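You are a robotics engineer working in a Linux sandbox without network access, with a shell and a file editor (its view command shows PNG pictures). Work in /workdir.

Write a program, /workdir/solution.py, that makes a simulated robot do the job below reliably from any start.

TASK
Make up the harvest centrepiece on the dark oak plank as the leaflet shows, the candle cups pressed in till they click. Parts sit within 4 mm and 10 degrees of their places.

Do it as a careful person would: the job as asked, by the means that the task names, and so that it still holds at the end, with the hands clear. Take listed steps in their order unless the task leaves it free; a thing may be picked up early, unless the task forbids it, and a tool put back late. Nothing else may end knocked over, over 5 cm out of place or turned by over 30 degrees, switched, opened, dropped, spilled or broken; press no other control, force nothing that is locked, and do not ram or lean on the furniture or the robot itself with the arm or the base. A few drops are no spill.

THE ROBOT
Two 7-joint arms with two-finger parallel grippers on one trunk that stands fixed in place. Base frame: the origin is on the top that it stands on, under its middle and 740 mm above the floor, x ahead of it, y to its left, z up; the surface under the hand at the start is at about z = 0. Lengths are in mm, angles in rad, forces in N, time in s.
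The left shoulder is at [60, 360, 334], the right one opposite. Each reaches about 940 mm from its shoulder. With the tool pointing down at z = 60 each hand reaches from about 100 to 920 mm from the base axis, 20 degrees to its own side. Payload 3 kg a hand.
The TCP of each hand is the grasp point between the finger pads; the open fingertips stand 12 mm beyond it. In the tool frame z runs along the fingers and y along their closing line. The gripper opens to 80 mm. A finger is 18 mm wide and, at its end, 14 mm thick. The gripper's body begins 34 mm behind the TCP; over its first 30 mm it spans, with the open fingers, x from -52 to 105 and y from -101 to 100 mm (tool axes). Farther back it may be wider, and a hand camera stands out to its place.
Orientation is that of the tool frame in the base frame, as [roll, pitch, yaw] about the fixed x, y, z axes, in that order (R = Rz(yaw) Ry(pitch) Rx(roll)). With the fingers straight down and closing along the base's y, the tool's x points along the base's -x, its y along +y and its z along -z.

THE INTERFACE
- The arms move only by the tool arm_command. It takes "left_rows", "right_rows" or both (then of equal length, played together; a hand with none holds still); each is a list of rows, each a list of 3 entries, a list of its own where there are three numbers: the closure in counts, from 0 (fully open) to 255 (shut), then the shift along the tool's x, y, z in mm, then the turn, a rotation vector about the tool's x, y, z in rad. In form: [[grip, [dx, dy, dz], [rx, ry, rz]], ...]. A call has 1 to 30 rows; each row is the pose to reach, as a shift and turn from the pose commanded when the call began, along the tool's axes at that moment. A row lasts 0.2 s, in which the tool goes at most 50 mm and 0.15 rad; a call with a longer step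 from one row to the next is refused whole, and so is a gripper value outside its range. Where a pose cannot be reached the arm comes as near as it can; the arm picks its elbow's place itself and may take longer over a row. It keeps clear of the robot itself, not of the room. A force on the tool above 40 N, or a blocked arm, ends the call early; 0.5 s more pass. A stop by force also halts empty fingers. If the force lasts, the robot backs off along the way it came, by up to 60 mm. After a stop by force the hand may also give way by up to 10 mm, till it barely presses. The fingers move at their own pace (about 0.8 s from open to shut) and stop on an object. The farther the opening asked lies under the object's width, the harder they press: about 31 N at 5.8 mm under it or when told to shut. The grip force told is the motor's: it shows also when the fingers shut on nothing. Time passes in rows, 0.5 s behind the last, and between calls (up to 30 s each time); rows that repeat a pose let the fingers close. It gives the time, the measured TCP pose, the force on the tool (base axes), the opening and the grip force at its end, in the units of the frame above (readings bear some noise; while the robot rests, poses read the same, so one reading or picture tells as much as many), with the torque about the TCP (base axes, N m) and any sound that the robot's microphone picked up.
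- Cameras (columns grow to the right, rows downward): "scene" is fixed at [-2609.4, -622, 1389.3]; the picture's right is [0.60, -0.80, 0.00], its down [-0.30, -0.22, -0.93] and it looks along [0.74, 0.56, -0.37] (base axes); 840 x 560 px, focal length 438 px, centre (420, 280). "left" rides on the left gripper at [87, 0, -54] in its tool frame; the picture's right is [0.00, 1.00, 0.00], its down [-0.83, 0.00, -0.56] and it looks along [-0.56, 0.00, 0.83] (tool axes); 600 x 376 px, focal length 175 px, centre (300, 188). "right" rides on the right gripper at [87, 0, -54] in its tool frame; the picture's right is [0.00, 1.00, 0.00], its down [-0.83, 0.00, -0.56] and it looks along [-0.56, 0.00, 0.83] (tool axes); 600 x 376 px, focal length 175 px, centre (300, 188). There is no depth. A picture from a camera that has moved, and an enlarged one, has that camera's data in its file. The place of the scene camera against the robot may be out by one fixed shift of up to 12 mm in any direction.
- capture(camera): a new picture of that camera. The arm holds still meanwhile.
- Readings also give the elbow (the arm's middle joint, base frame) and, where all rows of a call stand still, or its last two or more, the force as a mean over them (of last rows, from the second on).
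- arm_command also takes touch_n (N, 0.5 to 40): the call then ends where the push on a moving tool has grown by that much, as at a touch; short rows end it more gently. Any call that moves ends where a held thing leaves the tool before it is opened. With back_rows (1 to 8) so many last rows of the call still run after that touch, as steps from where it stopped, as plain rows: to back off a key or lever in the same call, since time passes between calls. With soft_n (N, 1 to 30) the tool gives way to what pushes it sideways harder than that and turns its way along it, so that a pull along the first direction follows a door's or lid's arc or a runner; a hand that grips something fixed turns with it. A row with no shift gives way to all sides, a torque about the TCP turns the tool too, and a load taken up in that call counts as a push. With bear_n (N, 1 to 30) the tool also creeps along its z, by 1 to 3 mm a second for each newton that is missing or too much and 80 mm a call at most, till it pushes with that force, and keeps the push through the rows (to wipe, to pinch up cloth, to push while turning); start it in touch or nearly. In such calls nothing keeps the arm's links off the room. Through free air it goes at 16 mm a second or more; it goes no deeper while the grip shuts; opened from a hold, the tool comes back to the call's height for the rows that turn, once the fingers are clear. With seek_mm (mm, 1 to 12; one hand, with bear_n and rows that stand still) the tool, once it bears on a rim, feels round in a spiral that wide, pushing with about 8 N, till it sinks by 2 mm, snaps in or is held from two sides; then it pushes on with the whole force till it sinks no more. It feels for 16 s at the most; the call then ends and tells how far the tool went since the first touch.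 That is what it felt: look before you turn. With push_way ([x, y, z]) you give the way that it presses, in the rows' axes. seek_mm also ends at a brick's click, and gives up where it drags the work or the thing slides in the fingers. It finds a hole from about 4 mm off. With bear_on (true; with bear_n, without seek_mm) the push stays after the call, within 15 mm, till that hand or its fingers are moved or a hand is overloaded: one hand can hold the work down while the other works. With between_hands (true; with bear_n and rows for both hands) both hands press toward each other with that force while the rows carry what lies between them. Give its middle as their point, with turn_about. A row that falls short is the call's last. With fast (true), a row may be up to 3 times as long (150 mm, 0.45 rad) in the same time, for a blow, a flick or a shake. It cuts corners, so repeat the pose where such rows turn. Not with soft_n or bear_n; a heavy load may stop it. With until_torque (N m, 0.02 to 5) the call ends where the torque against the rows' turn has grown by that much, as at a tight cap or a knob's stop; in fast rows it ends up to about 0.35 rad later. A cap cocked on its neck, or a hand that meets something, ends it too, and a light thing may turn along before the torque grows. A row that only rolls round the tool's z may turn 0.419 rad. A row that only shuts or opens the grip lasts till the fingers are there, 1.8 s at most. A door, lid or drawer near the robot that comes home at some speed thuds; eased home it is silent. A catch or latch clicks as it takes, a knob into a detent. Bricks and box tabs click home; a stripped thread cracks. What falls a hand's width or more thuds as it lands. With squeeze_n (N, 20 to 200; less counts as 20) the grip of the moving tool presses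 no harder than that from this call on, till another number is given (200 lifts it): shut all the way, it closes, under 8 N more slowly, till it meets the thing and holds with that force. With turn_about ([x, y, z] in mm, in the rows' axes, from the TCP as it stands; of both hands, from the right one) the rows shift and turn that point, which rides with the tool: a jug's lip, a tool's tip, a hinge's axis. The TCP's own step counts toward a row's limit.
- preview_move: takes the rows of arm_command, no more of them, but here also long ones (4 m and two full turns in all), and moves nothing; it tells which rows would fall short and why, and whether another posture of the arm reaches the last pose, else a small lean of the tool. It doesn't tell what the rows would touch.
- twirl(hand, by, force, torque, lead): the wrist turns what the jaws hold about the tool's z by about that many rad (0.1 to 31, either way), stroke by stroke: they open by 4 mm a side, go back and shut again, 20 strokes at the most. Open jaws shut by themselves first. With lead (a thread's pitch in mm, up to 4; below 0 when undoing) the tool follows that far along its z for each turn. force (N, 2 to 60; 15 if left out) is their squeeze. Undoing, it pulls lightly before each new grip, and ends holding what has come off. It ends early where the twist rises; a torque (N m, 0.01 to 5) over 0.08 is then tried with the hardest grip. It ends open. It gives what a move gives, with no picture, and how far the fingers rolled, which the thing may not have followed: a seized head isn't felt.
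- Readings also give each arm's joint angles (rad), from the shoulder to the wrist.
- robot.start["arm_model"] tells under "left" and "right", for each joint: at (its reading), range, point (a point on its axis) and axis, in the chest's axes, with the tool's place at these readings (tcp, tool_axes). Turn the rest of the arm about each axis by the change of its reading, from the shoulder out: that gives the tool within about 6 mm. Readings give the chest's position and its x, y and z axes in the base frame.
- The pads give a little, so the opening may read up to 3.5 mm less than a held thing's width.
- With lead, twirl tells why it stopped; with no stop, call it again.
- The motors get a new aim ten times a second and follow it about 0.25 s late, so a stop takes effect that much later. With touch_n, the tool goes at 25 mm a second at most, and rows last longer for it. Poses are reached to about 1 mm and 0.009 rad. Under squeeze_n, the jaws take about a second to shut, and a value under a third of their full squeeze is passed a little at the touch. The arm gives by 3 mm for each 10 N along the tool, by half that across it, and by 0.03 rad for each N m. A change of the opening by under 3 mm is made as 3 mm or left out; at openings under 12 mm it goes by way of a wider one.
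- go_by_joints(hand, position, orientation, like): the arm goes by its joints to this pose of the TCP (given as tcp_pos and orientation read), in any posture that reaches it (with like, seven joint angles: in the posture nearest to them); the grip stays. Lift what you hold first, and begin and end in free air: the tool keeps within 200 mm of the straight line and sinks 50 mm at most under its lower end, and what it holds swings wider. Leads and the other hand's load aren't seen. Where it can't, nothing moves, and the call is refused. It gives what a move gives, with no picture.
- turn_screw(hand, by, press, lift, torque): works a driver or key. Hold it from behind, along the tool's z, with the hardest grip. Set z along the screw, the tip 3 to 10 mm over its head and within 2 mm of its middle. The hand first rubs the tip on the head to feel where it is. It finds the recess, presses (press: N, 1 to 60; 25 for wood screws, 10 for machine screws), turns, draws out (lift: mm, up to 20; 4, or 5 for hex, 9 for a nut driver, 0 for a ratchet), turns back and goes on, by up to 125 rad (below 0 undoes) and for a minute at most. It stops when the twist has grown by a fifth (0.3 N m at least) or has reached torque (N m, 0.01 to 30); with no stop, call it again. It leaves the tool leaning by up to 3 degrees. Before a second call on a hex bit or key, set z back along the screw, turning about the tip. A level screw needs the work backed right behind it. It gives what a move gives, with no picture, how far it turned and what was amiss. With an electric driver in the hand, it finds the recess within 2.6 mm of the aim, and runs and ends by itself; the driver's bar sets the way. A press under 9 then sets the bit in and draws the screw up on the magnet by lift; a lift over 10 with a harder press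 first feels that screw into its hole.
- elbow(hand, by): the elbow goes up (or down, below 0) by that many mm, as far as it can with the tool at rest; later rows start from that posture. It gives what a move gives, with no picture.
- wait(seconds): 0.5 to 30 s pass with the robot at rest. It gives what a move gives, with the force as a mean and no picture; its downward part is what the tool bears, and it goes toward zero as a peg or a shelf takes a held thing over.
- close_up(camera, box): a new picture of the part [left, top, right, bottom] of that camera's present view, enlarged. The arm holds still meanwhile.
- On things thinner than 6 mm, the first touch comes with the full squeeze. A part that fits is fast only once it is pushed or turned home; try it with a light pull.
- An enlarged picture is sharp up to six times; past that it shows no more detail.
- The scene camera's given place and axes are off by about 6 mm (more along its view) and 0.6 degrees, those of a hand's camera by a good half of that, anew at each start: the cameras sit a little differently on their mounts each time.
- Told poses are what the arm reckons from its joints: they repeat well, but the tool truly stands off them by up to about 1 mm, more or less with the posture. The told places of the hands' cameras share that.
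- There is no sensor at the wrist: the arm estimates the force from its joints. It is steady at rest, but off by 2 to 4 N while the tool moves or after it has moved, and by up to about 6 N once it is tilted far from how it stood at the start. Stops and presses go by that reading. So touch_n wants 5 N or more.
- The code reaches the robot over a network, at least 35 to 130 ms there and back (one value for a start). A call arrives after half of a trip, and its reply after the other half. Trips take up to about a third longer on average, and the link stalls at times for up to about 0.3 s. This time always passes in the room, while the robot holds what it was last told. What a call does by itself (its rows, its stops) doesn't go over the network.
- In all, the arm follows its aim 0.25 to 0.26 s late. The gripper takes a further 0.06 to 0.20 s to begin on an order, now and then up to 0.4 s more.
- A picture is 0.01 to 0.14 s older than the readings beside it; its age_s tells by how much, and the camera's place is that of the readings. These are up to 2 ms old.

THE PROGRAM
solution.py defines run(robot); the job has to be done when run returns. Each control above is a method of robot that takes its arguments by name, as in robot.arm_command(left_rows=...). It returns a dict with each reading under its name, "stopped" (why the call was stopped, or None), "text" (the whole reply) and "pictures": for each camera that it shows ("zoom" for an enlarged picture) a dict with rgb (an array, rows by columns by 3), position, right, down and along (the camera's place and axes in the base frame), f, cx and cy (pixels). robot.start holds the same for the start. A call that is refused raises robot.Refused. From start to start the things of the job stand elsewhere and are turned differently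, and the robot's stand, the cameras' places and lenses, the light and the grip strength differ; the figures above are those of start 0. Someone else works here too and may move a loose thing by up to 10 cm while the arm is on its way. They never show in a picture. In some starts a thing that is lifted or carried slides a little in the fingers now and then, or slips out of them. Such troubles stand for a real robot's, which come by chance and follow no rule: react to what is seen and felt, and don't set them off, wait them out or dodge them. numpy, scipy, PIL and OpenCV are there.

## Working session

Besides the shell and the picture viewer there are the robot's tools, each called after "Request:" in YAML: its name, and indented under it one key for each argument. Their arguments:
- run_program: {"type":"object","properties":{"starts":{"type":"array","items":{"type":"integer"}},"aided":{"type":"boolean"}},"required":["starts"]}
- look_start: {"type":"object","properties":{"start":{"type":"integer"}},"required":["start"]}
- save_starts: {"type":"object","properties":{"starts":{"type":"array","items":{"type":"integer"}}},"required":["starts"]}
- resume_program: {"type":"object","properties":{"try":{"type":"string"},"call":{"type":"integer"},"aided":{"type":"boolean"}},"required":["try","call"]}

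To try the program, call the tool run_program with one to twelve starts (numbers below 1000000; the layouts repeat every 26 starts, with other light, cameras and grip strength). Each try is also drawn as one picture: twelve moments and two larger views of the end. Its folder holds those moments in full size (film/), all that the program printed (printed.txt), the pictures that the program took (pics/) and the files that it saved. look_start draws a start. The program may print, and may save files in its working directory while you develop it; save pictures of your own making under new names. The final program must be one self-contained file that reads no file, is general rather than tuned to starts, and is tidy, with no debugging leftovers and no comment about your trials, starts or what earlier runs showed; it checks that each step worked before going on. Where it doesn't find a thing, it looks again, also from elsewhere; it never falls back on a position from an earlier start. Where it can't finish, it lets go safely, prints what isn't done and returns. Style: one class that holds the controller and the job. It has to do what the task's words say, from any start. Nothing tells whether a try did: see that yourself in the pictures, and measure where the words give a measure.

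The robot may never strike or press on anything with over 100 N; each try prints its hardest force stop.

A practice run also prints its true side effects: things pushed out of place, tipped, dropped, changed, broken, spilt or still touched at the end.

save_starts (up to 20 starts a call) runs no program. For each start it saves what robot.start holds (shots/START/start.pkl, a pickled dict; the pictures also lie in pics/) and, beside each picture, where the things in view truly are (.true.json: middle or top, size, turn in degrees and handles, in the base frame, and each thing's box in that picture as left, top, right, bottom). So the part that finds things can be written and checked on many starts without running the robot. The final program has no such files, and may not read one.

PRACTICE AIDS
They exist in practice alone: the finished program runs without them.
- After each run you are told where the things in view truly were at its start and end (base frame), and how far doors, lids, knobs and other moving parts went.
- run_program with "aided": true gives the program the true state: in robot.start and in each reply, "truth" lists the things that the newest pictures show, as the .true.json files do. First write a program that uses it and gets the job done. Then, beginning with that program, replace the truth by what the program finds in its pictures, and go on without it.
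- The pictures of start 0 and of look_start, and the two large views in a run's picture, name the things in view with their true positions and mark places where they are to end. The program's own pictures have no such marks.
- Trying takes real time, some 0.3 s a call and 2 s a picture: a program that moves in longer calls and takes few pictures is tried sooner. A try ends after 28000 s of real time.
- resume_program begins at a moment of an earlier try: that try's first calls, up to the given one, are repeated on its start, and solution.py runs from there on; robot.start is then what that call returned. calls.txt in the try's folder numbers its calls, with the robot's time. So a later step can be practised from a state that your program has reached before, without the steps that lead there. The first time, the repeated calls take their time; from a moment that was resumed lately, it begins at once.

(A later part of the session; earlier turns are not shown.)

```bash
cd /workdir && cat src/60_job.py
```

```text
    # ------------------------------------------------------------ planning

    def seat(self, sort, hole):
        return upright(sort, (*on_board(self.boards["plank"], HOLES[hole])[:2], sort.seat))

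    def roominess(self, points, without):
        """How well the hands can work at points: clear of things, edges, the arms' bases and places tried before."""
        (x, y, _), (right, left, _) = points.T, self.extent
        gaps = [distance_to(body, points) for body in self.obstacles(without)[1:]]
        near_bases = sum(np.maximum(320 - norm((points - shoulder(hand))[:, :2], axis=1), 0) for hand in HANDS)
        tried = sum(np.maximum(120 - norm(points - used, axis=1), 0) for used in self.stopovers)
        room = np.min(gaps + [x - 40, y - right - 40, left - y - 40], 0)
        return np.minimum(room, 120) - near_bases ** 2 / 200 - 2 * tried

    def free_spots(self, near, without=None):
        """Roomy places on the bench, those near a point first."""
        right, left, depth = self.extent
        points = grid(np.arange(150, depth - 160, 15), np.arange(right + 130, left - 130, 15), 20).reshape(-1, 3)
        worth = self.roominess(points, without) - 0.12 * norm(points - near, axis=1)
        worth[clearance(np.insert(points, 3, 45, 1)[:, None], self.obstacles(without)[1:]) < 0] = -np.inf
        for _ in range(5):
            if worth.max() > -np.inf:
                spot = points[worth.argmax()]
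                worth[norm(points - spot, axis=1) < 150] = -np.inf
                yield spot * (1, 1, 0)

    def choose(self, holds, *stages):
        """The best hand and hold, with a move for each stage's tool poses; else None.

        The cheapest poses are checked for the whole arm, and priced anew, till the cheapest are all checked."""
        own = np.array([hold.cost for hold in holds])
        for _ in range(500):
            totals = {hand: own + sum(cheapest(ways, hand, len(holds)) for ways in stages) for hand in HANDS}
            hand = self.holder() or min(HANDS, key=lambda hand: totals[hand].min())
            number = totals[hand].argmin()
            if totals[hand][number] > 40:
                break
            picks = [(ways, np.where(ways.number == number, ways.cost[hand], np.inf).argmin()) for ways in stages]
            unchecked = [(ways, k) for ways, k in picks if (hand, k) not in ways.checked]
            if not unchecked:
                return SimpleNamespace(hand=hand, hold=holds[number], cost=totals[hand][number], direct=True,
                                       moves=[ways.checked[hand, k] for ways, k in picks])
            ways, k = unchecked[-1]
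            move = self.posture_above(hand, ways.p[k], ways.R[k], unit(ways.up[k]), ways.solids)
            twins = ways.twin == ways.twin[k]
            ways.cost[hand][twins] = ways.risk[twins] + (move.cost if move else np.inf)
            ways.cost[hand][k] -= 1
            ways.checked[hand, k] = move and SimpleNamespace(**vars(move), opening=ways.opening[k])
        return None

    def plan_stopover(self, sort, hole, options, stages, part=None, height=0):
        """The best plan to lay a part down so that it can be taken from there to its hole; else None."""
        seat, solids, proper = self.seat(sort, hole), self.obstacles(part), holds(sort, sort.grips[0])
        mounting = tool_poses(proper, seat, solids, True)
        best = None
        for tilt in resting_tilts(sort):
            for tried, spot in enumerate(self.free_spots(seat.tip, part)):
                for rest in resting_poses(sort, spot + height * Z, tilt):
                    plan = self.choose(options, *stages, tool_poses(options, rest, solids, True, *stages))
                    if plan and plan.cost + 6 < cost_of(best):
                        onward = self.choose(proper, tool_poses(proper, rest, solids, False, mounting), mounting)
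                        plan.direct, plan.cost = False, plan.cost + min(cost_of(onward), 20) + 3 + 6 * (tilt > 2)
                        best = min(best, plan, key=cost_of)
                if cost_of(best) < 15 + 4 * tried:
                    return best
                if tried and not best:
                    break
        return best

    def plan_grasp(self, part, hole):
        """The best plan to take a part to its hole, directly or by way of a stopover; else None."""
        sort, solids, seat = part.sort, self.obstacles(part), self.seat(part.sort, hole)
        slender = sort.family in ("posy", "candle") and abs(part.axis[2]) < 0.3
        best = None
        for swivel, grip in itertools.product(SWIVELS if slender else [0], sort.grips):
            if cost_of(best) > 16 and (taken := swivelled(part, np.mean(grip[1]), swivel, solids)):
                options, askew = holds(sort, grip), swivel != 0
                taking = tool_poses(options, taken, solids + askew * part_solids(part), False, wide=askew)
                if self.choose(options, taking):
                    plan = self.choose(options, taking, tool_poses(options, seat, solids, True, taking))
                    dbg("direct", swivel, grip[0], grip[2], show(plan))  #DBG
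                    best = min(best, plan, key=cost_of)
                    if cost_of(best) > 13:
                        plan = self.plan_stopover(sort, hole, options, [taking], part)
                        dbg("stopover", show(plan))  #DBG
                        best = min(best, plan, key=cost_of)
        return best

    def plan_nudge(self, part):
        """A way to push a part that lies too near something into the open; else None."""
        others, balls = self.obstacles(part)[1:], part_balls(part)
        lowest = part_points(part.sort, part.tip, part.axis)[:, 2].min()
        middle = np.append(balls[:, :2].mean(0), max(lowest, 0) + 4)
        edges = [place[2] + k * np.pi / 2 for place in (*self.boards.values(), self.leaflet) for k in range(4)]
        lengths, openings, options = np.arange(0, 241, 20), (0, 0.35 * part.sort.length), []
        for heading in (*np.radians(np.arange(0, 360, 15)), *edges):
            way, side, _ = rot(2, heading).T
            gaps = clearance(carried(balls, np.outer(lengths, way), np.eye(3)), others, 30)
            room = self.roominess(middle + np.outer(lengths, way), part)
            gains = (room - room[0])[np.cumprod((gaps > min(gaps[0], 0) - 3) & (room > room[0] - 12)) > 0]
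            for k, aside, opening in itertools.product(range(len(gains))[2:5:2], range(-16, 17, 8), openings):
                cost = (abs(aside) / 3 + 3 * (not opening) - (gains[k] + gains.max() + lengths[k]) / 8
                        + self.random.uniform(0, 2))
                options += pushes(part_solids(part), others, middle + aside * side, lengths[k] * way, opening, cost)
        return self.easiest(options, others)

    def plan_slide(self, hole):
        """A way to push the plank's end with that hole back, the plank turning a little as it slides; else None."""
        place, end = self.boards["plank"], np.sign(HOLES[hole, 0])
        plank = [board_solid("plank", place)] + [body for part in self.placed.values() for body in part_solids(part)]
        others = [body for body in self.obstacles()[1:] if distance_to(plank[0], body.centre * (1, 1, 0)) > 1]
        back, xs, options = rot(2, place[2]) @ Y, np.linspace(-170, 170, 50), []
        rear = on_board(place, np.outer(xs, X) + (0, 62, 20))
        ways = np.arange(2, max(PLANK_LEEWAY - norm((place - [*self.slid_from, place][0])[:2]), 3), 2)
        for aside in end * np.arange(0, 61, 10):
            swept = rear + np.multiply.outer(np.outer(ways, 1 + xs * aside / PLANK_SPREAD ** 2), back)
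            way = 2 * np.cumprod(clearance(np.insert(swept, 3, 3, 2), others) > 0).sum()
            at_fingers, at_hole = way * (1 + np.array([aside, HOLES[hole, 0]]) * aside / PLANK_SPREAD ** 2)
            if at_hole > 12:
                options += pushes(plank, others, on_board(place, (aside, -60, 14)), min(at_fingers, 42) * back, 0,
                                  -at_hole / 2)
        return self.easiest(options, others + plank)

    def easiest(self, options, solids):
        """The best of these pushes that an arm can make, with that arm's posture above it; else None."""
        best = None
        for push, hand in itertools.product(sorted(options, key=cost_of), HANDS):
            if push.cost + 5 < cost_of(best):
                posture = self.posture_above(hand, push.p, push.R, Z, solids, push.shift, 30 * Z)
                if cost_of(posture) < 10 and push.cost + 2 * posture.cost < cost_of(best):
                    best = SimpleNamespace(**vars(push) | vars(posture) | {"cost": push.cost + 2 * posture.cost})
        return best

    def cramped(self, part, hole):
        """Whether the hands have hardly any room at a hole, as close to an arm's base."""
        proper = holds(part.sort, part.sort.grips[0])
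        mounting = tool_poses(proper, self.seat(part.sort, hole), self.obstacles(part), True)
        return cost_of(self.choose(proper, mounting)) > 6.5

    # ------------------------------------------------------------ handling

    def go(self, posture):
        if not self.travel(posture.hand, posture.q):
            raise Setback(f"the {posture.hand} arm finds no way")

    def holder(self):
        return next((hand for hand in HANDS if self.held[hand]), None)

    def in_hand(self, hand):
        return moved(self.held[hand], *self.pose(hand))

    def pick_up(self, part, hold, grasp):
        hand, sort, up = grasp.hand, part.sort, grasp.up
        self.set_jaws(hand, grasp.opening, squeeze_n=20 if sort.family in ("gourd", "posy") else 30)
        self.go(grasp)
        above = grasp.p + min(grasp.height, 60) * up
        self.shift(hand, above - self.pose(hand)[0], step=8)
        view = self.picture_of(hand, middle_of(part), 60)
        aside, fit = offset_in(view, part)
        dbg("  check", view.n, aside, fit)  #DBG
        if aside > 8 or fit < 0.1:
            self.failed[hand].append((above, grasp.R))
            raise Setback(f"the {sort.name} is not where it was")
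        if self.home_in(hand, above - 5 * up, grasp.R, 0.6) and self.feel_to(hand, grasp.p, 2.5):
            if not self.state["stopped"]:
                self.home_in(hand, grasp.p, grasp.R, 0.8)
            self.close_on(hand, hold)
        dbg("  shut", self.opening(hand), self.state[hand + "_grip_force"], self.pose(hand)[0] - grasp.p, self.force(hand))  #DBG
        if self.squeeze(hand) < 5 or not min(0.72 * hold.width, hold.width - 3.2) < self.opening(hand) < hold.width + 4:
            self.failed[hand].append((above, grasp.R))
            self.set_jaws(hand, grasp.opening + 6, rest=2)
            self.shift(hand, grasp.p + 85 * up - self.pose(hand)[0], step=8)
            raise Setback(f"the fingers didn't get round the {sort.name}")
        self.loose = [other for other in self.loose if other is not part]
        self.held[hand] = hold
        self.shift(hand, 30 * Z, step=5)
        self.shift(hand, 60 * Z, step=12)
        self.check_hold(hand)

    def shove(self, move, force):
        """Push something along the bench with the fingers, no harder than that."""
        hand = move.hand
        dbg("shove", hand, move.p, move.shift)  #DBG
        self.in_doubt = True
        self.set_jaws(hand, move.opening)
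        self.go(move)
        if self.feel_to(hand, move.p, 3):
            self.shift(hand, move.shift, step=2.5, touch_n=force)
            dbg("shoved", self.pose(hand)[0] - move.p, self.force(hand))  #DBG
            self.shift(hand, -8 * unit(move.shift))
        self.shift(hand, 90 * Z, step=12)
        self.set_jaws(hand, 80)

    def let_go(self, hand, opening):
        """Open the fingers and draw them clear; gives the part as it was left."""
        part = self.in_hand(hand)
        self.set_jaws(hand, opening, rest=2)
        self.held[hand] = None
        self.shift(hand, -45 * self.pose(hand)[1][:, 2], step=8)
        self.shift(hand, 50 * Z)
        return part

    def lay_down(self, move):
        """Lay the held part on a free place of the bench, from where it can be taken anew."""
        self.go(move)
        self.set_down(move.hand, move.opening)

    def set_down(self, hand, opening):
        """Lower the held part till it touches, and leave it there."""
        part = self.in_hand(hand)
        height = part_points(part.sort, part.tip, part.axis)[:, 2].min()
        if self.feel_to(hand, self.pose(hand)[0] + (10 - height) * Z, 4):
            self.shift(hand, -11.5 * Z, step=0.6, touch_n=5)
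        self.check_hold(hand)
        dbg("laid", self.in_hand(hand).tip, degrees_between(self.in_hand(hand).axis, Z), self.force(hand))  #DBG
        self.loose.append(self.let_go(hand, opening))
        self.stopovers.append(middle_of(self.loose[-1]))

    def lift_clear(self, hand):
        """Take the other arm out of the way, and raise a part that is held low."""
        self.park(OTHER[hand])
        if self.in_hand(hand).tip[2] < self.held[hand].sort.mouth + 35:
            self.shift(hand, 45 * Z, step=12)
        self.check_hold(hand)

    def put_aside(self, hand, hole):
        """Lay down a held part that cannot go into its hole as it is."""
        hold = self.held[hand]
        self.lift_clear(hand)
        for height in (0, 6, 14):
            plan = self.plan_stopover(hold.sort, hole, [hold], [], height=height)
            if plan:
                self.lay_down(plan.moves[0])
                return
        raise Setback(f"the {hold.sort.name} can be neither mounted nor laid down as it is held")

    def measure_hold(self, hand, marks=()):
        """With the other hand's camera, see how the part sits in the fingers; tell whether that could be done.

        The marks are holes of the plank to be seen along with it, which tie the plank to the same pictures."""
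        part = self.in_hand(hand)
        sort = part.sort
        points = np.vstack([part.tip + np.outer((0, 6, 12, 20, min(sort.middle, 50)), part.axis), *marks])
        views = self.look_around(OTHER[hand], points, 35, 2, (42, 30, 54) if sort.family == "candle" else (24, 35, 46))
        self.check_hold(hand)
        if len(views) < 2 or (marks and not self.anchor(views)):
            dbg("NO MEASURE", len(views))  #DBG
            return False
        if sort.family == "candle":
            views.append(self.picture_of(hand, points[:5], 30))
        p, R = self.pose(hand)

        def doubt(tip, axis):
            slide = tip - part.tip + (axis - part.axis) * (part.axis @ (p - part.tip))
            aside = (tip + axis * (axis @ (p - tip)) - p) @ R[:, 1]
            return (5 * max(abs(aside) - 2, 0) + 10 * max(norm(slide) - 12, 0) + 0.3 * norm(tip - part.tip)
                    + 0.3 * degrees_between(axis, part.axis))

        rough, fine = (matcher(sort, views, middle_of(part), detail, self.alike(part)) for detail in (0.9, 0.25))
        found = max((refine(sort, rough, middle_of(part), turn(R[:, 1] * swing) @ part.axis, spread, 10, doubt)
                     for swing, spread in ((0, 2), (0, 6), (0.4, 4), (-0.4, 4))), key=lambda pose: pose.score)
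        found = refine(sort, fine, middle_of(found), found.axis, 0.8, 14, doubt)
        dbg("measured", sort.name, R.T @ (found.tip - part.tip), degrees_between(found.axis, part.axis), "fit", found.fit, "open", self.opening(hand), "sep", round(degrees_between(views[0].p - part.tip, views[1].p - part.tip)), dump("hold", (slim(views), found)))  #DBG
        far_fetched = found.fit < 0.1 and degrees_between(found.axis, part.axis) > 12
        if far_fetched or not all(tip_shows(view, found) for view in views[:2]):
            dbg("NO TIP")  #DBG
            return False
        vars(self.held[hand]).update(vars(seen_from(found, p, R)))
        return True

    def measure_in_the_open(self, hand):
        """Hold the part up between the arms to measure the hold there, and look at the plank's holes."""
        hold = self.held[hand]
        self.lift_clear(hand)
        for spot in self.free_spots(np.array([330, -60 * SIDE[hand], 0])):
            plan = self.choose([hold], tool_poses([hold], upright(hold.sort, spot + 70 * Z), self.obstacles(), True))
            if plan and self.travel(hand, plan.moves[0].q) and self.measure_hold(hand):
                break
            self.park(OTHER[hand])
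        holes = on_board(self.boards["plank"], HOLES)[self.free_holes()] + 3 * Z
        for watcher in (OTHER[hand], hand):
            if self.park(OTHER[hand]) and self.anchor(self.look_around(watcher, holes, 20, 1, (60, 75, 45))):
                return
        raise Setback("the plank is not where it was")

    def pose_over(self, hand, hole, height):
        """The nearest tool pose that has the held part upright, its tip so high over the hole's mouth."""
        part, R = self.in_hand(hand), self.pose(hand)[1]
        R = Rotation.align_vectors([Z], [part.axis])[0].as_matrix() @ R
        tip = (*self.seat(part.sort, hole).tip[:2], part.sort.mouth + height)
        return tip - R @ self.held[hand].tip, R

    def can_right(self, hand, hole):
        """Whether a small turn sets the held part upright, with room for the gripper all the way down."""
        sort = self.held[hand].sort
        p, R = self.pose_over(hand, hole, sort.seat - sort.mouth)
        gap = clearance(carried(PALM, p + np.outer((0, 25, 50), Z), R), self.obstacles()).min()
        return gap > -1 and degrees_between(self.in_hand(hand).axis, Z) < 12

    def bring_over(self, hand, hole):
        """Carry the held part to just above its hole; gives the move, or None if this hold allows none."""
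        hold = self.held[hand]
        self.lift_clear(hand)
        for _ in range(4):
            plan = self.choose([hold], tool_poses([hold], self.seat(hold.sort, hole), self.obstacles(), True))
            dbg("over", show(plan), plan and plan.moves[0].q)  #DBG
            if plan and self.travel(hand, plan.moves[0].q):
                lower = self.pose(hand)[0] + Z * (hold.sort.mouth + 22 - self.in_hand(hand).tip[2])
                if not self.feel_to(hand, lower, 4):
                    self.shift(hand, 20 * Z)
                self.check_hold(hand)
                return plan.moves[0]
        return None

    def bear_down(self, hand, idle):
        """Push the held part down till it is home or bears all it may; tell whether it is well in its hole.

        A cup is pressed till it clicks. The others fit loosely and are frail: they sink the last bit by themselves."""
        sort, entry = self.held[hand].sort, self.pose(hand)[0]
        self.shift(hand, np.zeros(3), rest=2)
        for _ in range(30):
            self.check_hold(hand)
            left, push = self.in_hand(hand).tip[2] - sort.seat, self.force(hand) - idle
            dbg("  push", left, push, self.pose(hand)[0][:2] - entry[:2], self.clicked)  #DBG
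            limit = 3.5 if sort is not CUP else 6 if left > 13 else 31
            if self.clicked or push[2] > limit or left < (-7 if sort is CUP else 1.3):
                break
            if left > 8 or sort is not CUP:
                entry = self.pose(hand)[0]
            aside = (0.06 * push + 0.7 * (entry - self.pose(hand)[0])) * (1, 1, 0)
            self.shift(hand, aside - Z * (1.6 if sort is CUP else 1.2), step=0.7, rest=2)
        self.shift(hand, 0.3 * max(push[2] - 1, 0) * Z, step=3, rest=1)
        return left < 8 if sort is not CUP else self.clicked or (left < 11 and push[2] > 10)

    def push_home(self, hand, hole, aside):
        """Lower the part into its hole; tell whether it went in, or else draw it back.

        A cup that is well in would bring the plank up with it, so it is gripped anew and pressed again instead."""
        hold = self.held[hand]
        sort, (p, R) = hold.sort, self.pose_over(hand, hole, 4)
        aligned = self.home_in(hand, p + 16 * Z, R, 1.5) and self.home_in(hand, p + aside, R)
        idle, self.clicked = self.force(hand), False
        dbg("  aligned", self.pose(hand)[0] - p - aside, self.force(hand), aligned)  #DBG
        if aligned:
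            self.shift(hand, -Z * (2 + sort.mouth - sort.seat), step=0.8, touch_n=5)
        if not (aligned and self.bear_down(hand, idle)):
            self.shift(hand, Z * (sort.mouth + 22 - self.in_hand(hand).tip[2]), step=3)
            return False
        for _ in range(4):
            if sort is not CUP or self.clicked:
                break
            self.set_jaws(hand, hold.width + 6, rest=2)
            self.close_on(hand, hold)
            self.bear_down(hand, idle)
        if sort is CUP and not self.clicked:
            print(f"Not done: the cup in hole {hole + 1} is pressed in but has not clicked.")
        return True

    def mount_part(self, hand, hole):
        """Put the held part into its hole and let go; tell whether this hold allowed it."""
        hold, holes = self.held[hand], on_board(self.boards["plank"], HOLES)
        mark = min(holes[self.free_holes()], key=lambda other: norm(other - holes[hole])) + 3 * Z
        move, misses = self.bring_over(hand, hole), 0
        for _ in range(7):
            if not move:
                break
            tip = hold.tip
            if not self.measure_hold(hand, [mark]):
                self.measure_in_the_open(hand)
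                move = self.bring_over(hand, hole)
            elif not self.can_right(hand, hole):
                move = self.bring_over(hand, hole)
            self.park(OTHER[hand])
            if move and norm(hold.tip - tip) < 10:
                if self.push_home(hand, hole, rot(2, 2.1 * misses) @ X * 1.3 * (misses > 1)):
                    self.placed[hold.sort.name, hole] = self.seat(hold.sort, hole)
                    self.failed, self.stopovers = {hand: [] for hand in HANDS}, []
                    self.let_go(hand, move.opening)
                    return True
                misses += 1
                if misses % 2 == 0:
                    self.failed[hand].append((move.p + move.height * Z, move.R))
                    move = self.bring_over(hand, hole)
            elif move:
                self.home_in(hand, *self.pose_over(hand, hole, 20), 1.5)
            self.check_hold(hand)
        return False

    # ------------------------------------------------------------ the job

    def check_seat(self, sort, hole):
        """Look whether a mounted part stands at its place; if it doesn't, it is to be found and mounted anew."""
        part = self.placed[sort.name, hole]
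        points = part.tip + np.outer(np.linspace(sort.mouth - sort.seat + 5, min(sort.length, 110), 4), Z)
        views = self.look_with_either(points, 45, 2, (35, 50), part)
        if len(views) < 2:
            return
        self.anchor(views)
        part = self.placed[sort.name, hole]
        match = matcher(sort, views, middle_of(part), 0.35, self.alike(part), sort.mouth)
        found = refine(sort, match, middle_of(part), Z, 2, 14, lambda tip, axis: 4 * norm(tip - part.tip))
        dbg("verify", sort.name, middle_of(found) - middle_of(part), degrees_between(found.axis, Z), "fit", found.fit, dump("verify", (slim(views), found)))  #DBG
        off = np.abs(middle_of(found) - middle_of(part)) / (5, 5, 7 if sort is POSY else 4)
        if found.fit < 0.15 or off.max() > 1 or degrees_between(found.axis, Z) > 13:
            del self.placed[sort.name, hole]
            raise Setback(f"the {sort.name} doesn't sit at its place")

    def fetch(self, sort, hole):
        """Pick up a part of that sort, or else make more room for that: at its hole or where it lies."""
        parts = [part for part in self.loose if part.sort is sort]
        if not parts:
            raise Setback(f"no {sort.name} is to be seen")
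        part = min(parts, key=lambda part: norm(part.tip - self.seat(sort, hole).tip))
        self.examine(part)
        for hand in HANDS:
            self.park(hand)
        if len(self.slid_from) < 3 and self.cramped(part, hole) and (move := self.plan_slide(hole)):
            self.slid_from.append(self.boards["plank"])
            self.shove(move, 32)
        elif plan := self.plan_grasp(part, hole):
            self.pick_up(part, plan.hold, plan.moves[0])
            if not plan.direct:
                self.lay_down(plan.moves[1])
        elif move := self.plan_nudge(part):
            self.stopovers.append(middle_of(part))
            self.shove(move, 8)
        else:
            raise Setback(f"the fingers cannot get at the {sort.name}")

    def fit_in(self, sort, hole):
        """Bring a part to its place, or at least a step nearer to it."""
        if self.in_doubt:
            self.take_stock()
        if not self.holder():
            self.fetch(sort, hole)
        hand = self.holder()
        if hand and not self.mount_part(hand, hole):
            self.put_aside(hand, hole)
        elif hand and sort is not CUP:
            self.check_seat(sort, hole)

    def look_over(self):
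        """See that all that was mounted still stands; the cups are held by their clicks."""
        keys = [(sort, hole) for step in STEPS[1:] for sort, hole in step]
        middles = np.array([middle_of(self.placed[sort.name, hole]) for sort, hole in keys])
        views = self.look_with_either(middles + 130 * Z, 150, 2, (60, 75))
        for sort, hole in keys:
            part = self.placed[sort.name, hole]
            dbg("final", sort.name, agreement(part, showing(views, middle_of(part)), sort.mouth))  #DBG
            if agreement(part, showing(views, middle_of(part)), sort.mouth) < 0.3:
                self.check_seat(sort, hole)

    def to_do(self):
        return [(sort, hole) for step in STEPS for sort, hole in step if (sort.name, hole) not in self.placed]

    def make_up(self):
        """Mount the parts in the leaflet's order, whatever happens on the way, and take the hands clear."""
        for hand in HANDS:
            self.shift(hand, Z * max(400 - self.pose(hand)[0][2], 0), step=40)
        goes = Counter()
        while self.to_do() and max(goes.values(), default=0) < MOST_GOES:
            sort, hole = self.to_do()[0]
            dbg("=====", sort.name, hole, "t", self.state["time"], "cpu", time.process_time())  #DBG
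            try:
                self.fit_in(sort, hole)
                if not self.to_do():
                    self.look_over()
            except (Setback, self.robot.Refused) as trouble:
                print(f"Looking again: {trouble}.")
                dbg("SETBACK", trouble)  #DBG
                self.in_doubt = True
            goes.update((sort.name, hole) for sort, hole in self.to_do()[:1])
        self.wind_up()

    def wind_up(self):
        """Let go of anything still held, take both hands clear and say what isn't done."""
        hand = self.holder()
        for release in (lambda: self.put_aside(hand, self.to_do()[0][1]), lambda: self.set_down(hand, 60)):
            try:
                if self.holder():
                    release()
            except (Setback, self.robot.Refused) as trouble:
                print(f"While letting go: {trouble}.")
        for hand in HANDS:
            self.park(hand)
        if self.to_do():
            print("Not done: " + ", ".join(f"the {sort.name} in hole {hole + 1}" for sort, hole in self.to_do()) + ".")
        dbg("END", self.state["time"], "cpu", time.process_time(), self.boards.get("plank"))  #DBG


def run(robot):
    Centrepiece(robot).make_up()
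```

```bash
cd /workdir && ls runs/051_start66 | head -30; ls dev; cat runs/051_start66/printed.txt | tail -30; cat dev/lg.sh
```

```text
calls.txt
d001_survey.pkl
d002_examine.pkl
d003_hold.pkl
d004_examine.pkl
d005_hold.pkl
d006_hold.pkl
d007_examine.pkl
d008_hold.pkl
d009_examine.pkl
d010_examine.pkl
d011_hold.pkl
d012_verify.pkl
d013_examine.pkl
d014_hold.pkl
d015_verify.pkl
d016_examine.pkl
d017_hold.pkl
d018_verify.pkl
d019_examine.pkl
d020_hold.pkl
d021_verify.pkl
d022_examine.pkl
d023_hold.pkl
d024_verify.pkl
d025_examine.pkl
d026_hold.pkl
d027_verify.pkl
d028_examine.pkl
d029_hold.pkl
base.py
build.sh
cases.pkl
collect.py
d001_survey.pkl
d002_survey.pkl
d003_survey.pkl
d004_survey.pkl
d005_survey.pkl
d006_survey.pkl
data_12.pkl
data_24.pkl
data_29.pkl
data_33.pkl
data_36.pkl
data_39.pkl
data_44.pkl
data_46.pkl
data_48.pkl
data_49.pkl
dbg.py
ed.py
ex.py
exp1.py
exp2.py
exp3.py
fits.pkl
fits_all.pkl
kin.py
leaf.py
lg.sh
mont.py
off.py
order.py
probe.py
rect.py
see.py
show.py
sol.py
sol0.py
t2.py
t3.py
t_12.py
t_30.py
t_30b.py
t_36.py
t_col.py
t_ex.py
t_ext.py
t_fine.py
t_fit.py
t_g.py
t_g2.py
t_g3.py
t_gr.py
t_holes.py
t_m.py
t_map.py
t_mount.py
t_pick.py
t_plan.py
t_plan2.py
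t_probe.py
t_probe2.py
t_probe3.py
t_prof.py
t_prof2.py
t_ref.py
t_rt.py
t_slide.py
t_survey.py
t_sv.py
t_sv1.py
t_take.py
t_take2.py
t_tall.py
t_tight.py
t_wall.py
t_watch.py
t_why.py
viz.py
world_025_12.pkl
world_025_26.pkl
world_025_27.pkl
world_025_28.pkl
world_025_30.pkl
world_025_31.pkl
world_025_36.pkl
world_025_37.pkl
world_025_39.pkl
world_025_48.pkl
world_026_27.pkl
world_026_37.pkl
world_026_41.pkl
world_026_42.pkl
x.py
Looking again: the green gourd is not where it was.
Looking again: the green gourd is not where it was.
Looking again: the green gourd is not where it was.
Looking again: the striped gourd is not where it was.
# compact log: lg.sh RUN_START
python3 - "$@" <<'PY'
import sys,re
f='/workdir/runs/%s/log.txt'%sys.argv[1].replace('_','_start'); out=[]; lo=int(sys.argv[2]) if len(sys.argv)>2 else 0; hi=int(sys.argv[3]) if len(sys.argv)>3 else 1e9
skip=('socket','spot','anchor [','aligned','calib') if len(sys.argv)<5 else ()
for l in open(f):
    if not re.match(r'\[ *\d+\]',l): continue
    t=int(l[1:l.index(']')]); s=re.sub(r' +',' ',l[l.index(']')+1:].strip()).replace('[ ','[').replace(' ]',']')
    if not lo<=t<=hi or s.startswith(skip): continue
    s=re.sub(r'stopped in row (\d+) \(\w+ hand\): the force on the tool changed.*got','TOUCH',s)
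    if s.startswith('push'):
        m=re.match(r'push (\S+) \[(\S+) (\S+) (\S+)\]',s); x='%.1f/%.0f'%(float(m[1]),float(m[4]))+('(%.0f)'%((float(m[2])**2+float(m[3])**2)**.5) if abs(float(m[2]))+abs(float(m[3]))>4 else '')+('!' if 'True' in s else '')
        if out[-1].startswith(' push'): out[-1]+=' '+x
        else: out.append(' push '+x)
    elif out and out[-1].startswith(' push') and s.startswith('shift') and ('TOUCH None' in s or 'None snap' in s): out[-1]+=' T'*('TOUCH' in s)
    else: out.append(('%d '%t if s[:4] in('====','SETB','stoc') else '')+(s.split('[')[0] if s.startswith('over') else s[:170]))
print('\n'.join(out))
PY
```

```bash
cd /workdir && cat src/40_motion.py src/50_look.py
```

```text
# ---------------------------------------------------------------- the controller and the job

MOST_GOES = 20  # at one part


class Setback(Exception):
    """A step that did not work out."""


class Centrepiece:
    def __init__(self, robot):
        self.robot = robot
        self.state = robot.start
        self.random = np.random.default_rng(0)
        self.grip = {hand: 0 for hand in HANDS}
        self.held = {hand: None for hand in HANDS}
        self.mount = {hand: np.zeros(6) for hand in HANDS}
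        self.failed = {hand: [] for hand in HANDS}
        self.tint = {}
        self.boards = {}
        self.leaflet = None
        self.extent = (-1000.0, 1000.0, 720.0)
        self.in_doubt = True
        self.clicked = False
        self.slid_from = []
        self.loose = []
        self.placed = {}
        self.vain_looks = []
        self.stopovers = []

    # ------------------------------------------------------------ readings and plain moves

    def pose(self, hand):
        return (np.array(self.state[hand + "_tcp_pos"], float),
                Rotation.from_euler("xyz", self.state[hand + "_orientation"]).as_matrix())

    def joints(self, hand):
        return np.array(self.state[hand + "_joint angles"], float)

    def opening(self, hand):
        return self.state[hand + "_opening"]

    def squeeze(self, hand):
        return self.state[hand + "_grip_force"]

    def force(self, hand):
        return np.array(self.state.get(hand + "_mean force", self.state[hand + "_ft_force"]), float)

    def shift(self, hand, by, step=20.0, rest=0, spin=np.zeros(3), **options):
        """Move the tool in a straight line; tell whether it went all the way."""
        p, R = self.pose(hand)
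        count = int(np.clip(np.ceil(max(norm(by) / step, norm(spin) / 0.05)), 1, 30 - rest))
        rows = [[self.grip[hand], (R.T @ by * share).tolist(), (R.T @ spin * share).tolist()]
                for share in np.minimum(1, np.arange(1, count + rest + 1) / count)]
        self.state = self.robot.arm_command(**{hand + "_rows": rows}, **options)
        self.clicked |= "snap" in str(self.state.get("heard"))
        if self.state["stopped"] or "heard" in self.state: dbg("  shift", hand, by, self.state["stopped"], self.state.get("heard"), self.force(hand))  #DBG
        if not self.state["stopped"] and norm(self.pose(hand)[0] - p - by) > 4 and norm(by) > 12: T = carried(self.tool_balls(hand), *self.pose(hand)); dbg("SHORT", hand, by, self.pose(hand)[0] - p - by, "own", gap_between(T, link_balls(hand, self.joints(hand))[:9]), "other", gap_between(T, self.arm_balls(OTHER[hand])), gap_between(link_balls(hand, self.joints(hand))[6:], self.arm_balls(OTHER[hand])), "plinth", float(clearance(T, PLINTHS)), "mast", float(clearance(T, MAST)), "joint", joint_room(self.joints(hand)).min())  #DBG
        return not self.state["stopped"] and norm(self.pose(hand)[0] - p - by) < 3

    def feel_to(self, hand, p, step):
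        """Move the tool to a point, but not past a touch that recurs at one place; tell whether it got there."""
        for _ in range(4):
            before = self.pose(hand)[0]
            if self.shift(hand, p - before, step=step, touch_n=7):
                break
            self.check_hold(hand)
            if norm(self.pose(hand)[0] - before) < 2:
                break
            step = min(step, 1.5)
        return norm(self.pose(hand)[0] - p) < 3

    def home_in(self, hand, p, R, within=0.45):
        """Correct the tool's pose till its reading agrees with the one wanted."""
        for _ in range(6):
            at, axes = self.pose(hand)
            spin = Rotation.from_matrix(R @ axes.T).as_rotvec()
            spin *= norm(spin) > within / 50
            if norm(p - at) < within and not spin.any():
                break
            self.shift(hand, (p - at) * (1 if norm(p - at) > 1.5 else 0.6), step=8, rest=1, spin=spin)
            if self.state["stopped"]:
                return False
        return norm(self.pose(hand)[0] - p) < within + 1.5

    def set_jaws(self, hand, opening, rest=0, **options):
        self.grip[hand] = int(round(255 * (1 - np.clip(opening / 80, 0, 1))))
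        self.shift(hand, np.zeros(3), rest=rest, **options)

    def close_on(self, hand, hold):
        self.set_jaws(hand, pinch(hold), rest=3)
        self.tighten(hand)

    def tighten(self, hand):
        if self.squeeze(hand) < 9:
            self.set_jaws(hand, self.opening(hand) - 5, rest=3)

    def check_hold(self, hand):
        hold = self.held[hand]
        if hold:
            self.tighten(hand)
        if hold and (self.squeeze(hand) < 4 or self.opening(hand) < 0.4 * hold.width):
            self.held[hand] = None
            raise Setback(f"the {hold.sort.name} is not in the fingers")

    # ------------------------------------------------------------ keeping clear

    def parts(self):
        return self.loose + list(self.placed.values())

    def obstacles(self, without=None):
        wall = solid((self.extent[2] + 490, 0, 0), (500, 3000, 3000))
        solids = [BENCH, wall, *MAST, *PLINTHS]
        solids += [board_solid(name, place) for name, place in self.boards.items()]
        if self.leaflet is not None:
            solids += leaflet_solids(self.leaflet)
        return solids + [body for part in self.parts() if part is not without for body in part_solids(part)]

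    def tool_balls(self, hand):
        balls = [PALM, finger_balls(self.opening(hand))[::3]]
        if self.held[hand]:
            balls.append(part_balls(self.held[hand]))
        return np.vstack(balls)

    def arm_balls(self, hand, laden=True):
        q = self.joints(hand)
        tool = self.tool_balls(hand) if laden else np.vstack([PALM, finger_balls(self.opening(hand)) + (0, 0, 0, 1.5)])
        return np.vstack([link_balls(hand, q), carried(tool, *self.pose(hand))])

    def room(self, hand, q, solids, other, with_tool=True):
        """The least gap that postures leave to the things; the robot guards itself, so less will do there."""
        links, other = link_balls(hand, q), other[other[:, 3] > 7]
        trunk, arm = links[..., :9, :], links[..., 6:, :]
        tool = carried(self.tool_balls(hand), *joint_frames(hand, q)[-1])
        guarded = np.minimum.reduce([
            clearance(tool, KEEP_OUT), gap_between(links[..., 3:, :], other) - 32, gap_between(tool, other[2:]) - 20,
            gap_between(links[..., 19:, :], trunk) - 30, gap_between(tool, trunk[..., 2:, :]) - 20,
            gap_between(tool, links[..., 15:19, :]) + 15])
        return np.minimum.reduce([
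            clearance(arm, solids), clearance(tool, solids if with_tool else []), 1.5 * guarded + 4,
            clearance(links[..., 6:15, :], MAST, 90) - 28, clearance(tool, MAST) - 5,
            300 * (q[..., 1] + 1.05), 860 - links[..., 2].max(-1)])

    def best_posture(self, hand, p, R, onward=(), need=25.0, solids=None):
        """An easy posture for a tool pose in free air, from which these straight moves can go onward; else None."""
        q = postures(hand, p, R)
        solids, other = solids or self.obstacles(), self.arm_balls(OTHER[hand])
        failures = sum(norm(p - at) < 40 and norm(R - axes) < 0.5 for at, axes in self.failed[hand])
        cost = awkwardness(q) + 0.2 * norm(q - self.joints(hand), axis=1) + 4 * failures
        order = np.argsort(cost)[:60:1 + min(len(q) // 20, 3)]
        order = order[self.room(hand, q[order], solids, other) > need] if len(q) else order
        q, end, cost = q[order], q[order], cost[order]
        for shift in onward:
            if len(q):
                end, miss = follow(hand, end, shift)
                gap = self.room(hand, end, solids, other, with_tool=False)
                cost = cost + (strain(end) + np.maximum(40 - gap, 0) / 25) / len(onward)
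                free = (miss < 2) & (joint_room(end).min(-1) > 0.06) & (gap > 5)
                q, end, cost = q[free], end[free], cost[free]
        return SimpleNamespace(hand=hand, q=q[cost.argmin()], cost=cost.min()) if len(q) else None

    def posture_above(self, hand, p, R, up, solids, *onward):
        """A posture from which the tool can come straight down to a pose, from less high if need be; else None."""
        for height, cost in ((85, 0), (50, 2)):
            if posture := self.best_posture(hand, p + height * up, R, [-height * up, *onward], 5, solids):
                return SimpleNamespace(hand=hand, q=posture.q, cost=posture.cost + cost, p=p, R=R, up=up, height=height)
        return None

    def route(self, hand, goal, margin):
        """Postures that lead to the goal by free, straight joint moves (two trees grown together)."""
        start, solids, other = self.joints(hand), self.obstacles(), self.arm_balls(OTHER[hand])
        ends = np.array([start, goal])
        end_room = self.room(hand, ends, solids, other)

        def advance(a, b):
            q = np.linspace(a, b, int(np.abs(b - a).max() / 0.04) + 2)
            need = np.minimum(margin, (end_room - 3 + 25 * norm(q[:, None] - ends, axis=2)).min(1))
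            blocked = np.flatnonzero(self.room(hand, q, solids, other) < need)
            return (q[max(blocked[0] - 2, 0)], False) if len(blocked) else (b, True)

        def grow(tree, target):
            branch = min(tree, key=lambda way: norm(way[-1] - target))
            q, arrived = advance(branch[-1], target)
            if arrived or norm(q - branch[-1]) > 0.1:
                branch = branch + [q]
                tree.append(branch)
            return branch, arrived

        if advance(start, goal)[1]:
            return [goal]
        trees = [[[start]], [[goal]]]
        raised = np.vstack([follow(hand, ends, lift * Z)[0] for lift in (50, 110, 180)])
        for k in range(400):
            around = self.random.dirichlet((1, 1, 1, 1)) @ np.vstack([ends, raised[-2:]])
            sample = raised[k] if k < len(raised) else around + self.random.normal(size=7) * min(0.15 + k / 150, 1)
            out, _ = grow(trees[k % 2], np.clip(sample, LIMITS[:, 0] + 0.2, LIMITS[:, 1] - 0.2))
            back, joined = grow(trees[1 - k % 2], out[-1])
            if joined:
                way = (out + back[-2::-1])[::-1 if k % 2 else 1]
                short, i = [], 0
                while i < len(way) - 1:
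                    i = next(j for j in range(len(way) - 1, i, -1) if j == i + 1 or advance(way[i], way[j])[1])
                    short.append(way[i])
                return short
        return None

    def swing(self, hand, goal):
        """One straight joint move, in pieces short enough for the robot to take as they are."""
        q = np.linspace(self.joints(hand), goal, 21)
        path, axes = joint_frames(hand, q)[-1]
        bulge = norm(path - np.linspace(path[0], path[-1], 21), axis=1).max()
        if bulge < 150 and path[:, 2].min() > min(path[0, 2], path[-1, 2]) - 35:
            try:
                self.state = self.robot.go_by_joints(hand=hand, position=path[-1].tolist(),
                                                     orientation=roll_pitch_yaw(axes[-1]), like=goal.tolist())
                if self.state["stopped"] or norm(np.array(self.state[hand + "_elbow"]) - joint_frames(hand, goal)[3][0]) > 20 or "heard" in self.state: dbg("SWING", hand, self.state["stopped"], self.state.get("heard"), goal, self.joints(hand) - goal)  #DBG
                return not self.state["stopped"] and norm(self.pose(hand)[0] - path[-1]) < 5
            except self.robot.Refused:
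                if norm(path[-1] - path[0]) < 40 and np.abs(q[-1] - q[0]).max() < 0.4:
                    dbg("REFUSED", hand, sys.exc_info()[1], q[0], goal)  #DBG
                    return False
        return self.swing(hand, q[10]) and self.swing(hand, goal)

    def travel(self, hand, goal):
        """Take the arm to a posture through free air; tell whether it got there."""
        if np.abs(self.joints(hand) - goal).max() < 0.004:
            return True
        for margin in (35, 50, 20):
            way = self.route(hand, goal, margin)
            if not way: dbg("NO ROUTE", hand, margin, self.joints(hand), goal, "other", self.joints(OTHER[hand]))  #DBG
            arrived = bool(way) and all(self.swing(hand, q) for q in way)
            self.check_hold(hand)
            if arrived:
                return True
        self.failed[hand].append(joint_frames(hand, goal)[-1])
        return False

    def park(self, hand):
        return np.abs(self.joints(hand) - REST).max() < 0.1 or self.travel(hand, REST)

    # ------------------------------------------------------------ taking pictures

    def picture(self, hand, box=CLEAR_VIEW):
        shot = self.robot.close_up(camera=hand, box=[float(v) for v in box])["pictures"]["zoom"]
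        axes = np.column_stack([shot["right"], shot["down"], shot["along"]])
        colours, other = hues(shot["rgb"]), self.arm_balls(OTHER[hand], laden=False)
        fingers = carried(finger_balls(self.opening(OTHER[hand])), *self.pose(OTHER[hand]))[:, None]
        tint = self.tint.setdefault(hand, np.median(colours, (1, 2), keepdims=True))
        view = SimpleNamespace(hand=hand, rgb=shot["rgb"], hues=colours - tint, likeness={}, plain=None, screens=[],
                               f=shot["f"], centre=np.array([shot["cx"], shot["cy"]]) - 0.5,
                               told=(np.array(shot["position"], float), Rotation.from_matrix(axes).as_matrix()),
                               robot=np.vstack([link_balls(hand, self.joints(hand)), other[:-len(fingers)]]),
                               fingers=(fingers[..., :3] + (fingers[..., 3:] + 1) * directions(12)).reshape(2, -1, 3))
        self.shots = view.n = getattr(self, "shots", 0) + 1  #DBG
        return self.inform(view)

    def inform(self, view):
        """Give a picture what is known by now of its camera and of the large things."""
        view.boards = [corners(board_solid(name, place)) for name, place in self.boards.items()]
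        view.furniture = [*view.fingers, *map(corners, MAST + PLINTHS[2::4] + PLINTHS[3::4])]
        if self.leaflet is not None:
            view.furniture.append(on_board(self.leaflet, LEAFLET_CORNERS))
        view.extent, view.foreign = self.extent, None
        return remount(view, self.mount[view.hand])

    def picture_of(self, hand, points, border):
        """An enlarged picture of the points and so many mm around them, once the arm is at rest."""
        self.state = self.robot.wait(seconds=0.5)
        camera = camera_on(*self.pose(hand))
        pixels = project(camera, np.atleast_2d(points)[:, None] + border * np.vstack([camera.R.T, -camera.R.T]))
        low, high = pixels.min((0, 1)), pixels.max((0, 1))
        half = PICTURE / 2 * np.clip(((high - low) / PICTURE).max(), 1 / 6, 1)
        middle = np.clip((low + high) / 2, half, PICTURE - half)
        return self.picture(hand, np.concatenate([middle - half, middle + half]))

    def camera_posture(self, hand, target, eye, yaws=range(-150, 181, 30)):
        """A posture with the hand's camera at the eye point and the target in the clear part of its picture."""
        R = np.array([tool_axes(yaw, pitch) for yaw in yaws for pitch in (-60, -45, -22, 0, 25)])
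        p = eye - R @ CAMERA_AT
        cost = least_awkwardness(hand, p, R) + degrees_between(R[:, :, 0], self.pose(hand)[1][:, 0]) / 300
        order = [k for k in np.argsort(cost) if cost[k] < 4 and in_clear_view(camera_on(p[k], R[k]), target, 45)]
        found = (self.best_posture(hand, p[k], R[k]) for k in order[:8])
        return next((posture for posture in found if posture and posture.cost < 5), None)

    def hidden(self, hand, eyes, points, solids):
        """The share of the points that the other arm and the solids hide from each eye point, or nearly do."""
        along = np.linspace(0.03, 1, 45)[:, None] ** 1.5
        rays = points[:, None] + along * (eyes[:, None, None] - points[:, None])
        rays = np.concatenate([rays, np.full(rays.shape[:-1] + (1,), 1.5)], -1)
        arm = self.arm_balls(OTHER[hand], laden=False)
        blocked = (clearance(rays, solids) < 0) | np.array([gap_between(bundle, arm) < 0 for bundle in rays])
        return (blocked + 0.3 * (clearance(rays + along * (0, 0, 0, 30), solids) < 0)).mean(1)

    def look_around(self, hand, points, border, count, heights, without=None, earlier=()):
        """Pictures of the points from several sides, from about these angles above the level."""
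        target = points.mean(0)
        ways = np.array([rot(2, np.radians(around)) @ rot(1, -np.radians(up)) @ X
                         for up in heights for around in range(0, 360, 20)] * 3)
        ranges = np.repeat((290, 220, 380), len(ways) // 3)
        eyes = target + ways * ranges[:, None]
        own = 6 * self.hidden(hand, eyes, points, self.obstacles(without)[2:]) + self.random.uniform(0, 0.3, len(eyes))
        own += np.abs(np.degrees(np.arcsin(ways[:, 2])) - heights[0]) / 20 + np.abs(ranges - 280) / 200
        own[eyes[:, 0] < 60] = np.inf
        views = list(earlier)
        while len(views) < count:
            cost = own + sum(np.maximum(62 - degrees_between(ways, view.p - target), 0) ** 3 / 7000 for view in views)
            if cost.min() > 5:
                break
            k = np.where(cost <= 5, cost + norm(eyes - self.pose(hand)[0], axis=1) / 600, np.inf).argmin()
            own[k] = np.inf
            posture = self.camera_posture(hand, target, eyes[k])
            if posture and self.travel(hand, posture.q):
                views.append(self.picture_of(hand, points, border))
                views[-1].screens = [part_points(part.sort, part.tip, part.axis) for part in self.parts()
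                                     if part is not without and (middle_of(part) - target)[:2] @ ways[k, :2] > 0]
        return views

    def look_with_either(self, points, border, count, heights, without=None):
        """As look_around, with the hand that reaches better and if need be with the other too."""
        views = []
        for hand in sorted(HANDS, key=lambda hand: abs(norm((points.mean(0) - shoulder(hand))[:2]) - 400)):
            if len(views) < count and self.park(OTHER[hand]):
                views = self.look_around(hand, points, border, count, heights, without, views)
        return views

    # ------------------------------------------------------------ finding the things

    def survey(self):
        """Pictures of the whole bench from above; each camera's first one shows mostly its bare top."""
        views = []
        for hand in HANDS:
            self.park(OTHER[hand])
            aside = self.random.uniform(-40, 40, 3) * (1, 1, 0) * (hand in self.tint)
            for x, y, pitch in ((290, 110, -20), (430, 220, -20), (430, 380, 0), (430, 520, -20), (290, 580, -20)):
                R = tool_axes(0, pitch)
                posture = self.best_posture(hand, (x, SIDE[hand] * y, 480) + aside - R @ CAMERA_AT, R)
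                if posture and self.travel(hand, posture.q):
                    views.append(self.picture(hand))
        if len(views) < 7:
            raise Setback("the cameras cannot be brought over the bench")
        return views

    def free_holes(self):
        return [k for k in range(len(HOLES)) if not any(hole == k for _, hole in self.placed)]

    def move_plank(self, place):
        """Note a new place of the plank, and with it of what is mounted on it."""
        if "plank" in self.boards:
            old = self.boards["plank"]
            R = rot(2, place[2] - old[2])
            p = on_board(place, (0, 0, 0)) - R @ on_board(old, (0, 0, 0))
            self.placed = {key: moved(part, p, R) for key, part in self.placed.items()}
        self.boards["plank"] = np.array(place)

    def sight_holes(self, views, reach):
        holes = on_board(self.boards["plank"], HOLES)
        sightings = [(view, k, find_hole(view, holes[k], HOLE_RADII[k], reach))
                     for view in views for k in self.free_holes()]
        return [sighting for sighting in sightings if sighting[2] is not None]

    def calibrate(self):
        """Find how the cameras sit on the hands, from the plank's holes seen from all sides."""
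        views, holes = [], on_board(self.boards["plank"], HOLES)
        for hand in HANDS:
            self.park(OTHER[hand])
            side = SIDE[hand]
            for yaw, eye in ((80 * side, (60, -130 * side, 270)), (0, (-20, 0, 300)),
                             (-80 * side, (60, 130 * side, 270)), (-150 * side, (170, 40 * side, 270))):
                posture = self.camera_posture(hand, holes.mean(0), holes.mean(0) + eye, (yaw - 20, yaw, yaw + 20))
                if posture and self.travel(hand, posture.q):
                    views.append(self.picture_of(hand, holes, 20))
        sightings = self.sight_holes(views, 18)
        if min(sum(view.hand == hand for view, _, _ in sightings) for hand in HANDS) < 12:
            raise Setback("the plank's holes are not to be seen")

        def misses(x):
            for view in views:
                remount(view, x[3:9] if view.hand == "left" else x[9:])
            return np.concatenate([hole_misses(sightings, x[:3]), x[3:] * np.tile(np.repeat((0.08, 50), 3), 2)])

        fit = least_squares(misses, np.concatenate([self.boards["plank"], np.zeros(12)]), loss="soft_l1", x_scale="jac")
        dbg("calib", len(views), len(sightings), fit.fun.std(), fit.x[:3], fit.x[3:6], fit.x[9:12])  #DBG
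        self.move_plank(fit.x[:3])
        self.mount = {"left": fit.x[3:9], "right": fit.x[9:]}

    def anchor(self, views, reach=7):
        """Make the plank's place and these pictures agree on its holes; tell whether any were seen."""
        sightings, old = self.sight_holes(views, reach), self.boards["plank"]
        eyes = [view.p for view in views]

        def misses(x):
            for view, eye, error in zip(views, eyes, x[3:].reshape(-1, 3)):
                view.p = eye + error
            return np.concatenate([hole_misses(sightings, old + x[:3]), x[:3] * (0.2, 0.2, 30), 0.3 * x[3:]])

        if sightings:
            fit = least_squares(misses, np.zeros(3 + 3 * len(views)), loss="soft_l1", x_scale="jac")
            misses(fit.x)
            self.move_plank(old + fit.x[:3])
            dbg("  anchor", [(v.n, [k for w, k, _ in sightings if w is v]) for v in views], fit.x[:2], np.degrees(fit.x[2]), fit.x[3:], "max", abs(fit.fun).max())  #DBG
        else: dbg("  anchor NONE", [v.n for v in views])  #DBG
        return bool(sightings)

    def find_boards(self, views, xs, ys):
        plank = find_board(views, "plank", xs, ys, [])
        if plank is None:
            raise Setback("the plank is not to be seen")
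        if self.placed:
            self.move_plank(max(half_turns(plank), key=lambda place: np.cos(place[2] - self.boards["plank"][2])))
        else:
            self.move_plank(max(half_turns(plank), key=lambda place: hole_darkness(views, place)))
        taken, blocks = [board_solid("plank", plank)], []
        for _ in range(2):
            block = find_board(views, "candle block", xs, ys, taken)
            if block is None:
                raise Setback("a block is not to be seen")
            taken.append(board_solid("gourd block", block))
            blocks += half_turns(block)
        if "candle block" in self.boards:
            sockets = on_board(self.boards["candle block"], CANDLE_SOCKETS)
            candles = min(blocks, key=lambda place: norm(on_board(place, CANDLE_SOCKETS) - sockets))
        else:
            candles = max(blocks, key=lambda place: candle_redness(views, place))
        gourds = max(blocks, key=lambda place: norm(place[:2] - candles[:2]))
        self.boards.update({"candle block": candles, "gourd block": fit_board(views, "gourd block", gourds)})
        self.leaflet = find_leaflet(views)
        for view in views:
            self.inform(view)

    def wanted(self, sort):
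        """How many parts of a sort have yet to be found."""
        return (sum(needed is sort for step in STEPS for needed, _ in step)
                - sum(part.sort is sort for part in self.parts() + list(self.held.values()) if part))

    def candidates(self, sort, views, xs, ys):
        """Poses at which one more part of a sort may be, the likeliest first."""
        for home, socket in zip((TALL, SHORT, SHORT), on_board(self.boards["candle block"], CANDLE_SOCKETS)):
            if home is sort and all(norm(other.tip - socket) > 10 for other in self.loose):
                part = upright(sort, socket)
                part.fit = 0.15 + agreement(part, showing(views, middle_of(part)), socket_level(part))
                yield part
        for near in spot(sort, views, xs, ys, self.parts()):
            yield find_pose(sort, showing(views, near), near, 1.5, self.parts())

    def find_parts(self, views, xs, ys):
        """Note the loose parts; a place where a close look has found nothing is the last choice."""
        self.loose = []
        for sort in (SHORT, POSY, GOURDS[1], GOURDS[3], CUP, GOURDS[2], GOURDS[0], TALL):
            for _ in range(self.wanted(sort)):
                found = []
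                for part in self.candidates(sort, views, xs, ys):
                    part.trust = part.fit - 0.3 * sum(other is sort and norm(place - middle_of(part)) < 20
                                                      for other, place in self.vain_looks)
                    dbg("  spot", sort.name, middle_of(part), "tilt", degrees_between(part.axis, Z), "fit", part.fit, part.trust)  #DBG
                    found += [part] * bool(part.fit > 0.1)
                    if part.trust > 0.25:
                        break
                self.loose += sorted(found, key=lambda part: -part.trust)[:1]

    def take_stock(self):
        """Look over the whole bench and note where everything is."""
        views = self.survey()
        dbg("stock", dump("survey", slim(views)))  #DBG
        right, left, depth = self.extent = bench_extent(views)
        dbg("extent", self.extent)  #DBG
        xs, ys = np.arange(-20.0, depth - 30, 4), np.arange(right, left, 4)
        self.find_boards(views, xs, ys)
        if not self.mount["left"].any():
            self.loose = [upright(TALL, socket) for socket in on_board(self.boards["candle block"], CANDLE_SOCKETS)]
            self.calibrate()
            self.find_boards([self.inform(view) for view in views], xs, ys)
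        self.anchor(views)
        self.find_parts(views, xs, ys)
        self.in_doubt = False

    def alike(self, part):
        return [other for other in self.parts() if other.sort is part.sort and other is not part]

    def examine(self, part):
        """Take a close look at how a loose part lies."""
        sort, near = part.sort, middle_of(part)
        standing = socket_level(part) > 0
        points = part.tip + np.outer(np.linspace(0.3 if standing else 0.1, 0.9, 5), part.axis * sort.length)
        views = self.look_with_either(points, 45, 3, (52, 68), part)
        if len(views) < 2:
            raise Setback(f"no camera gets a look at the {sort.name}")
        if standing:
            match = matcher(sort, views, near, 0.4, self.alike(part), socket_level(part))
            found = refine(sort, match, near, Z, 2, 14,
                           lambda tip, axis: 100 * abs(tip[2] - part.tip[2]) + 3 * degrees_between(axis, Z))
        else:
            found = find_pose(sort, views, near, known=self.alike(part))
        dbg("examine", sort.name, middle_of(found), middle_of(found) - near, "tilt", degrees_between(found.axis, Z), "fit", found.fit, dump("examine", (slim(views), found)))  #DBG
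        if found.fit < (0.25 if norm(middle_of(found) - near) < 25 else 0.6):
            self.vain_looks.append((sort, near))
            raise Setback(f"the {sort.name} is not where it was")
        part.tip, part.axis = found.tip, found.axis
```

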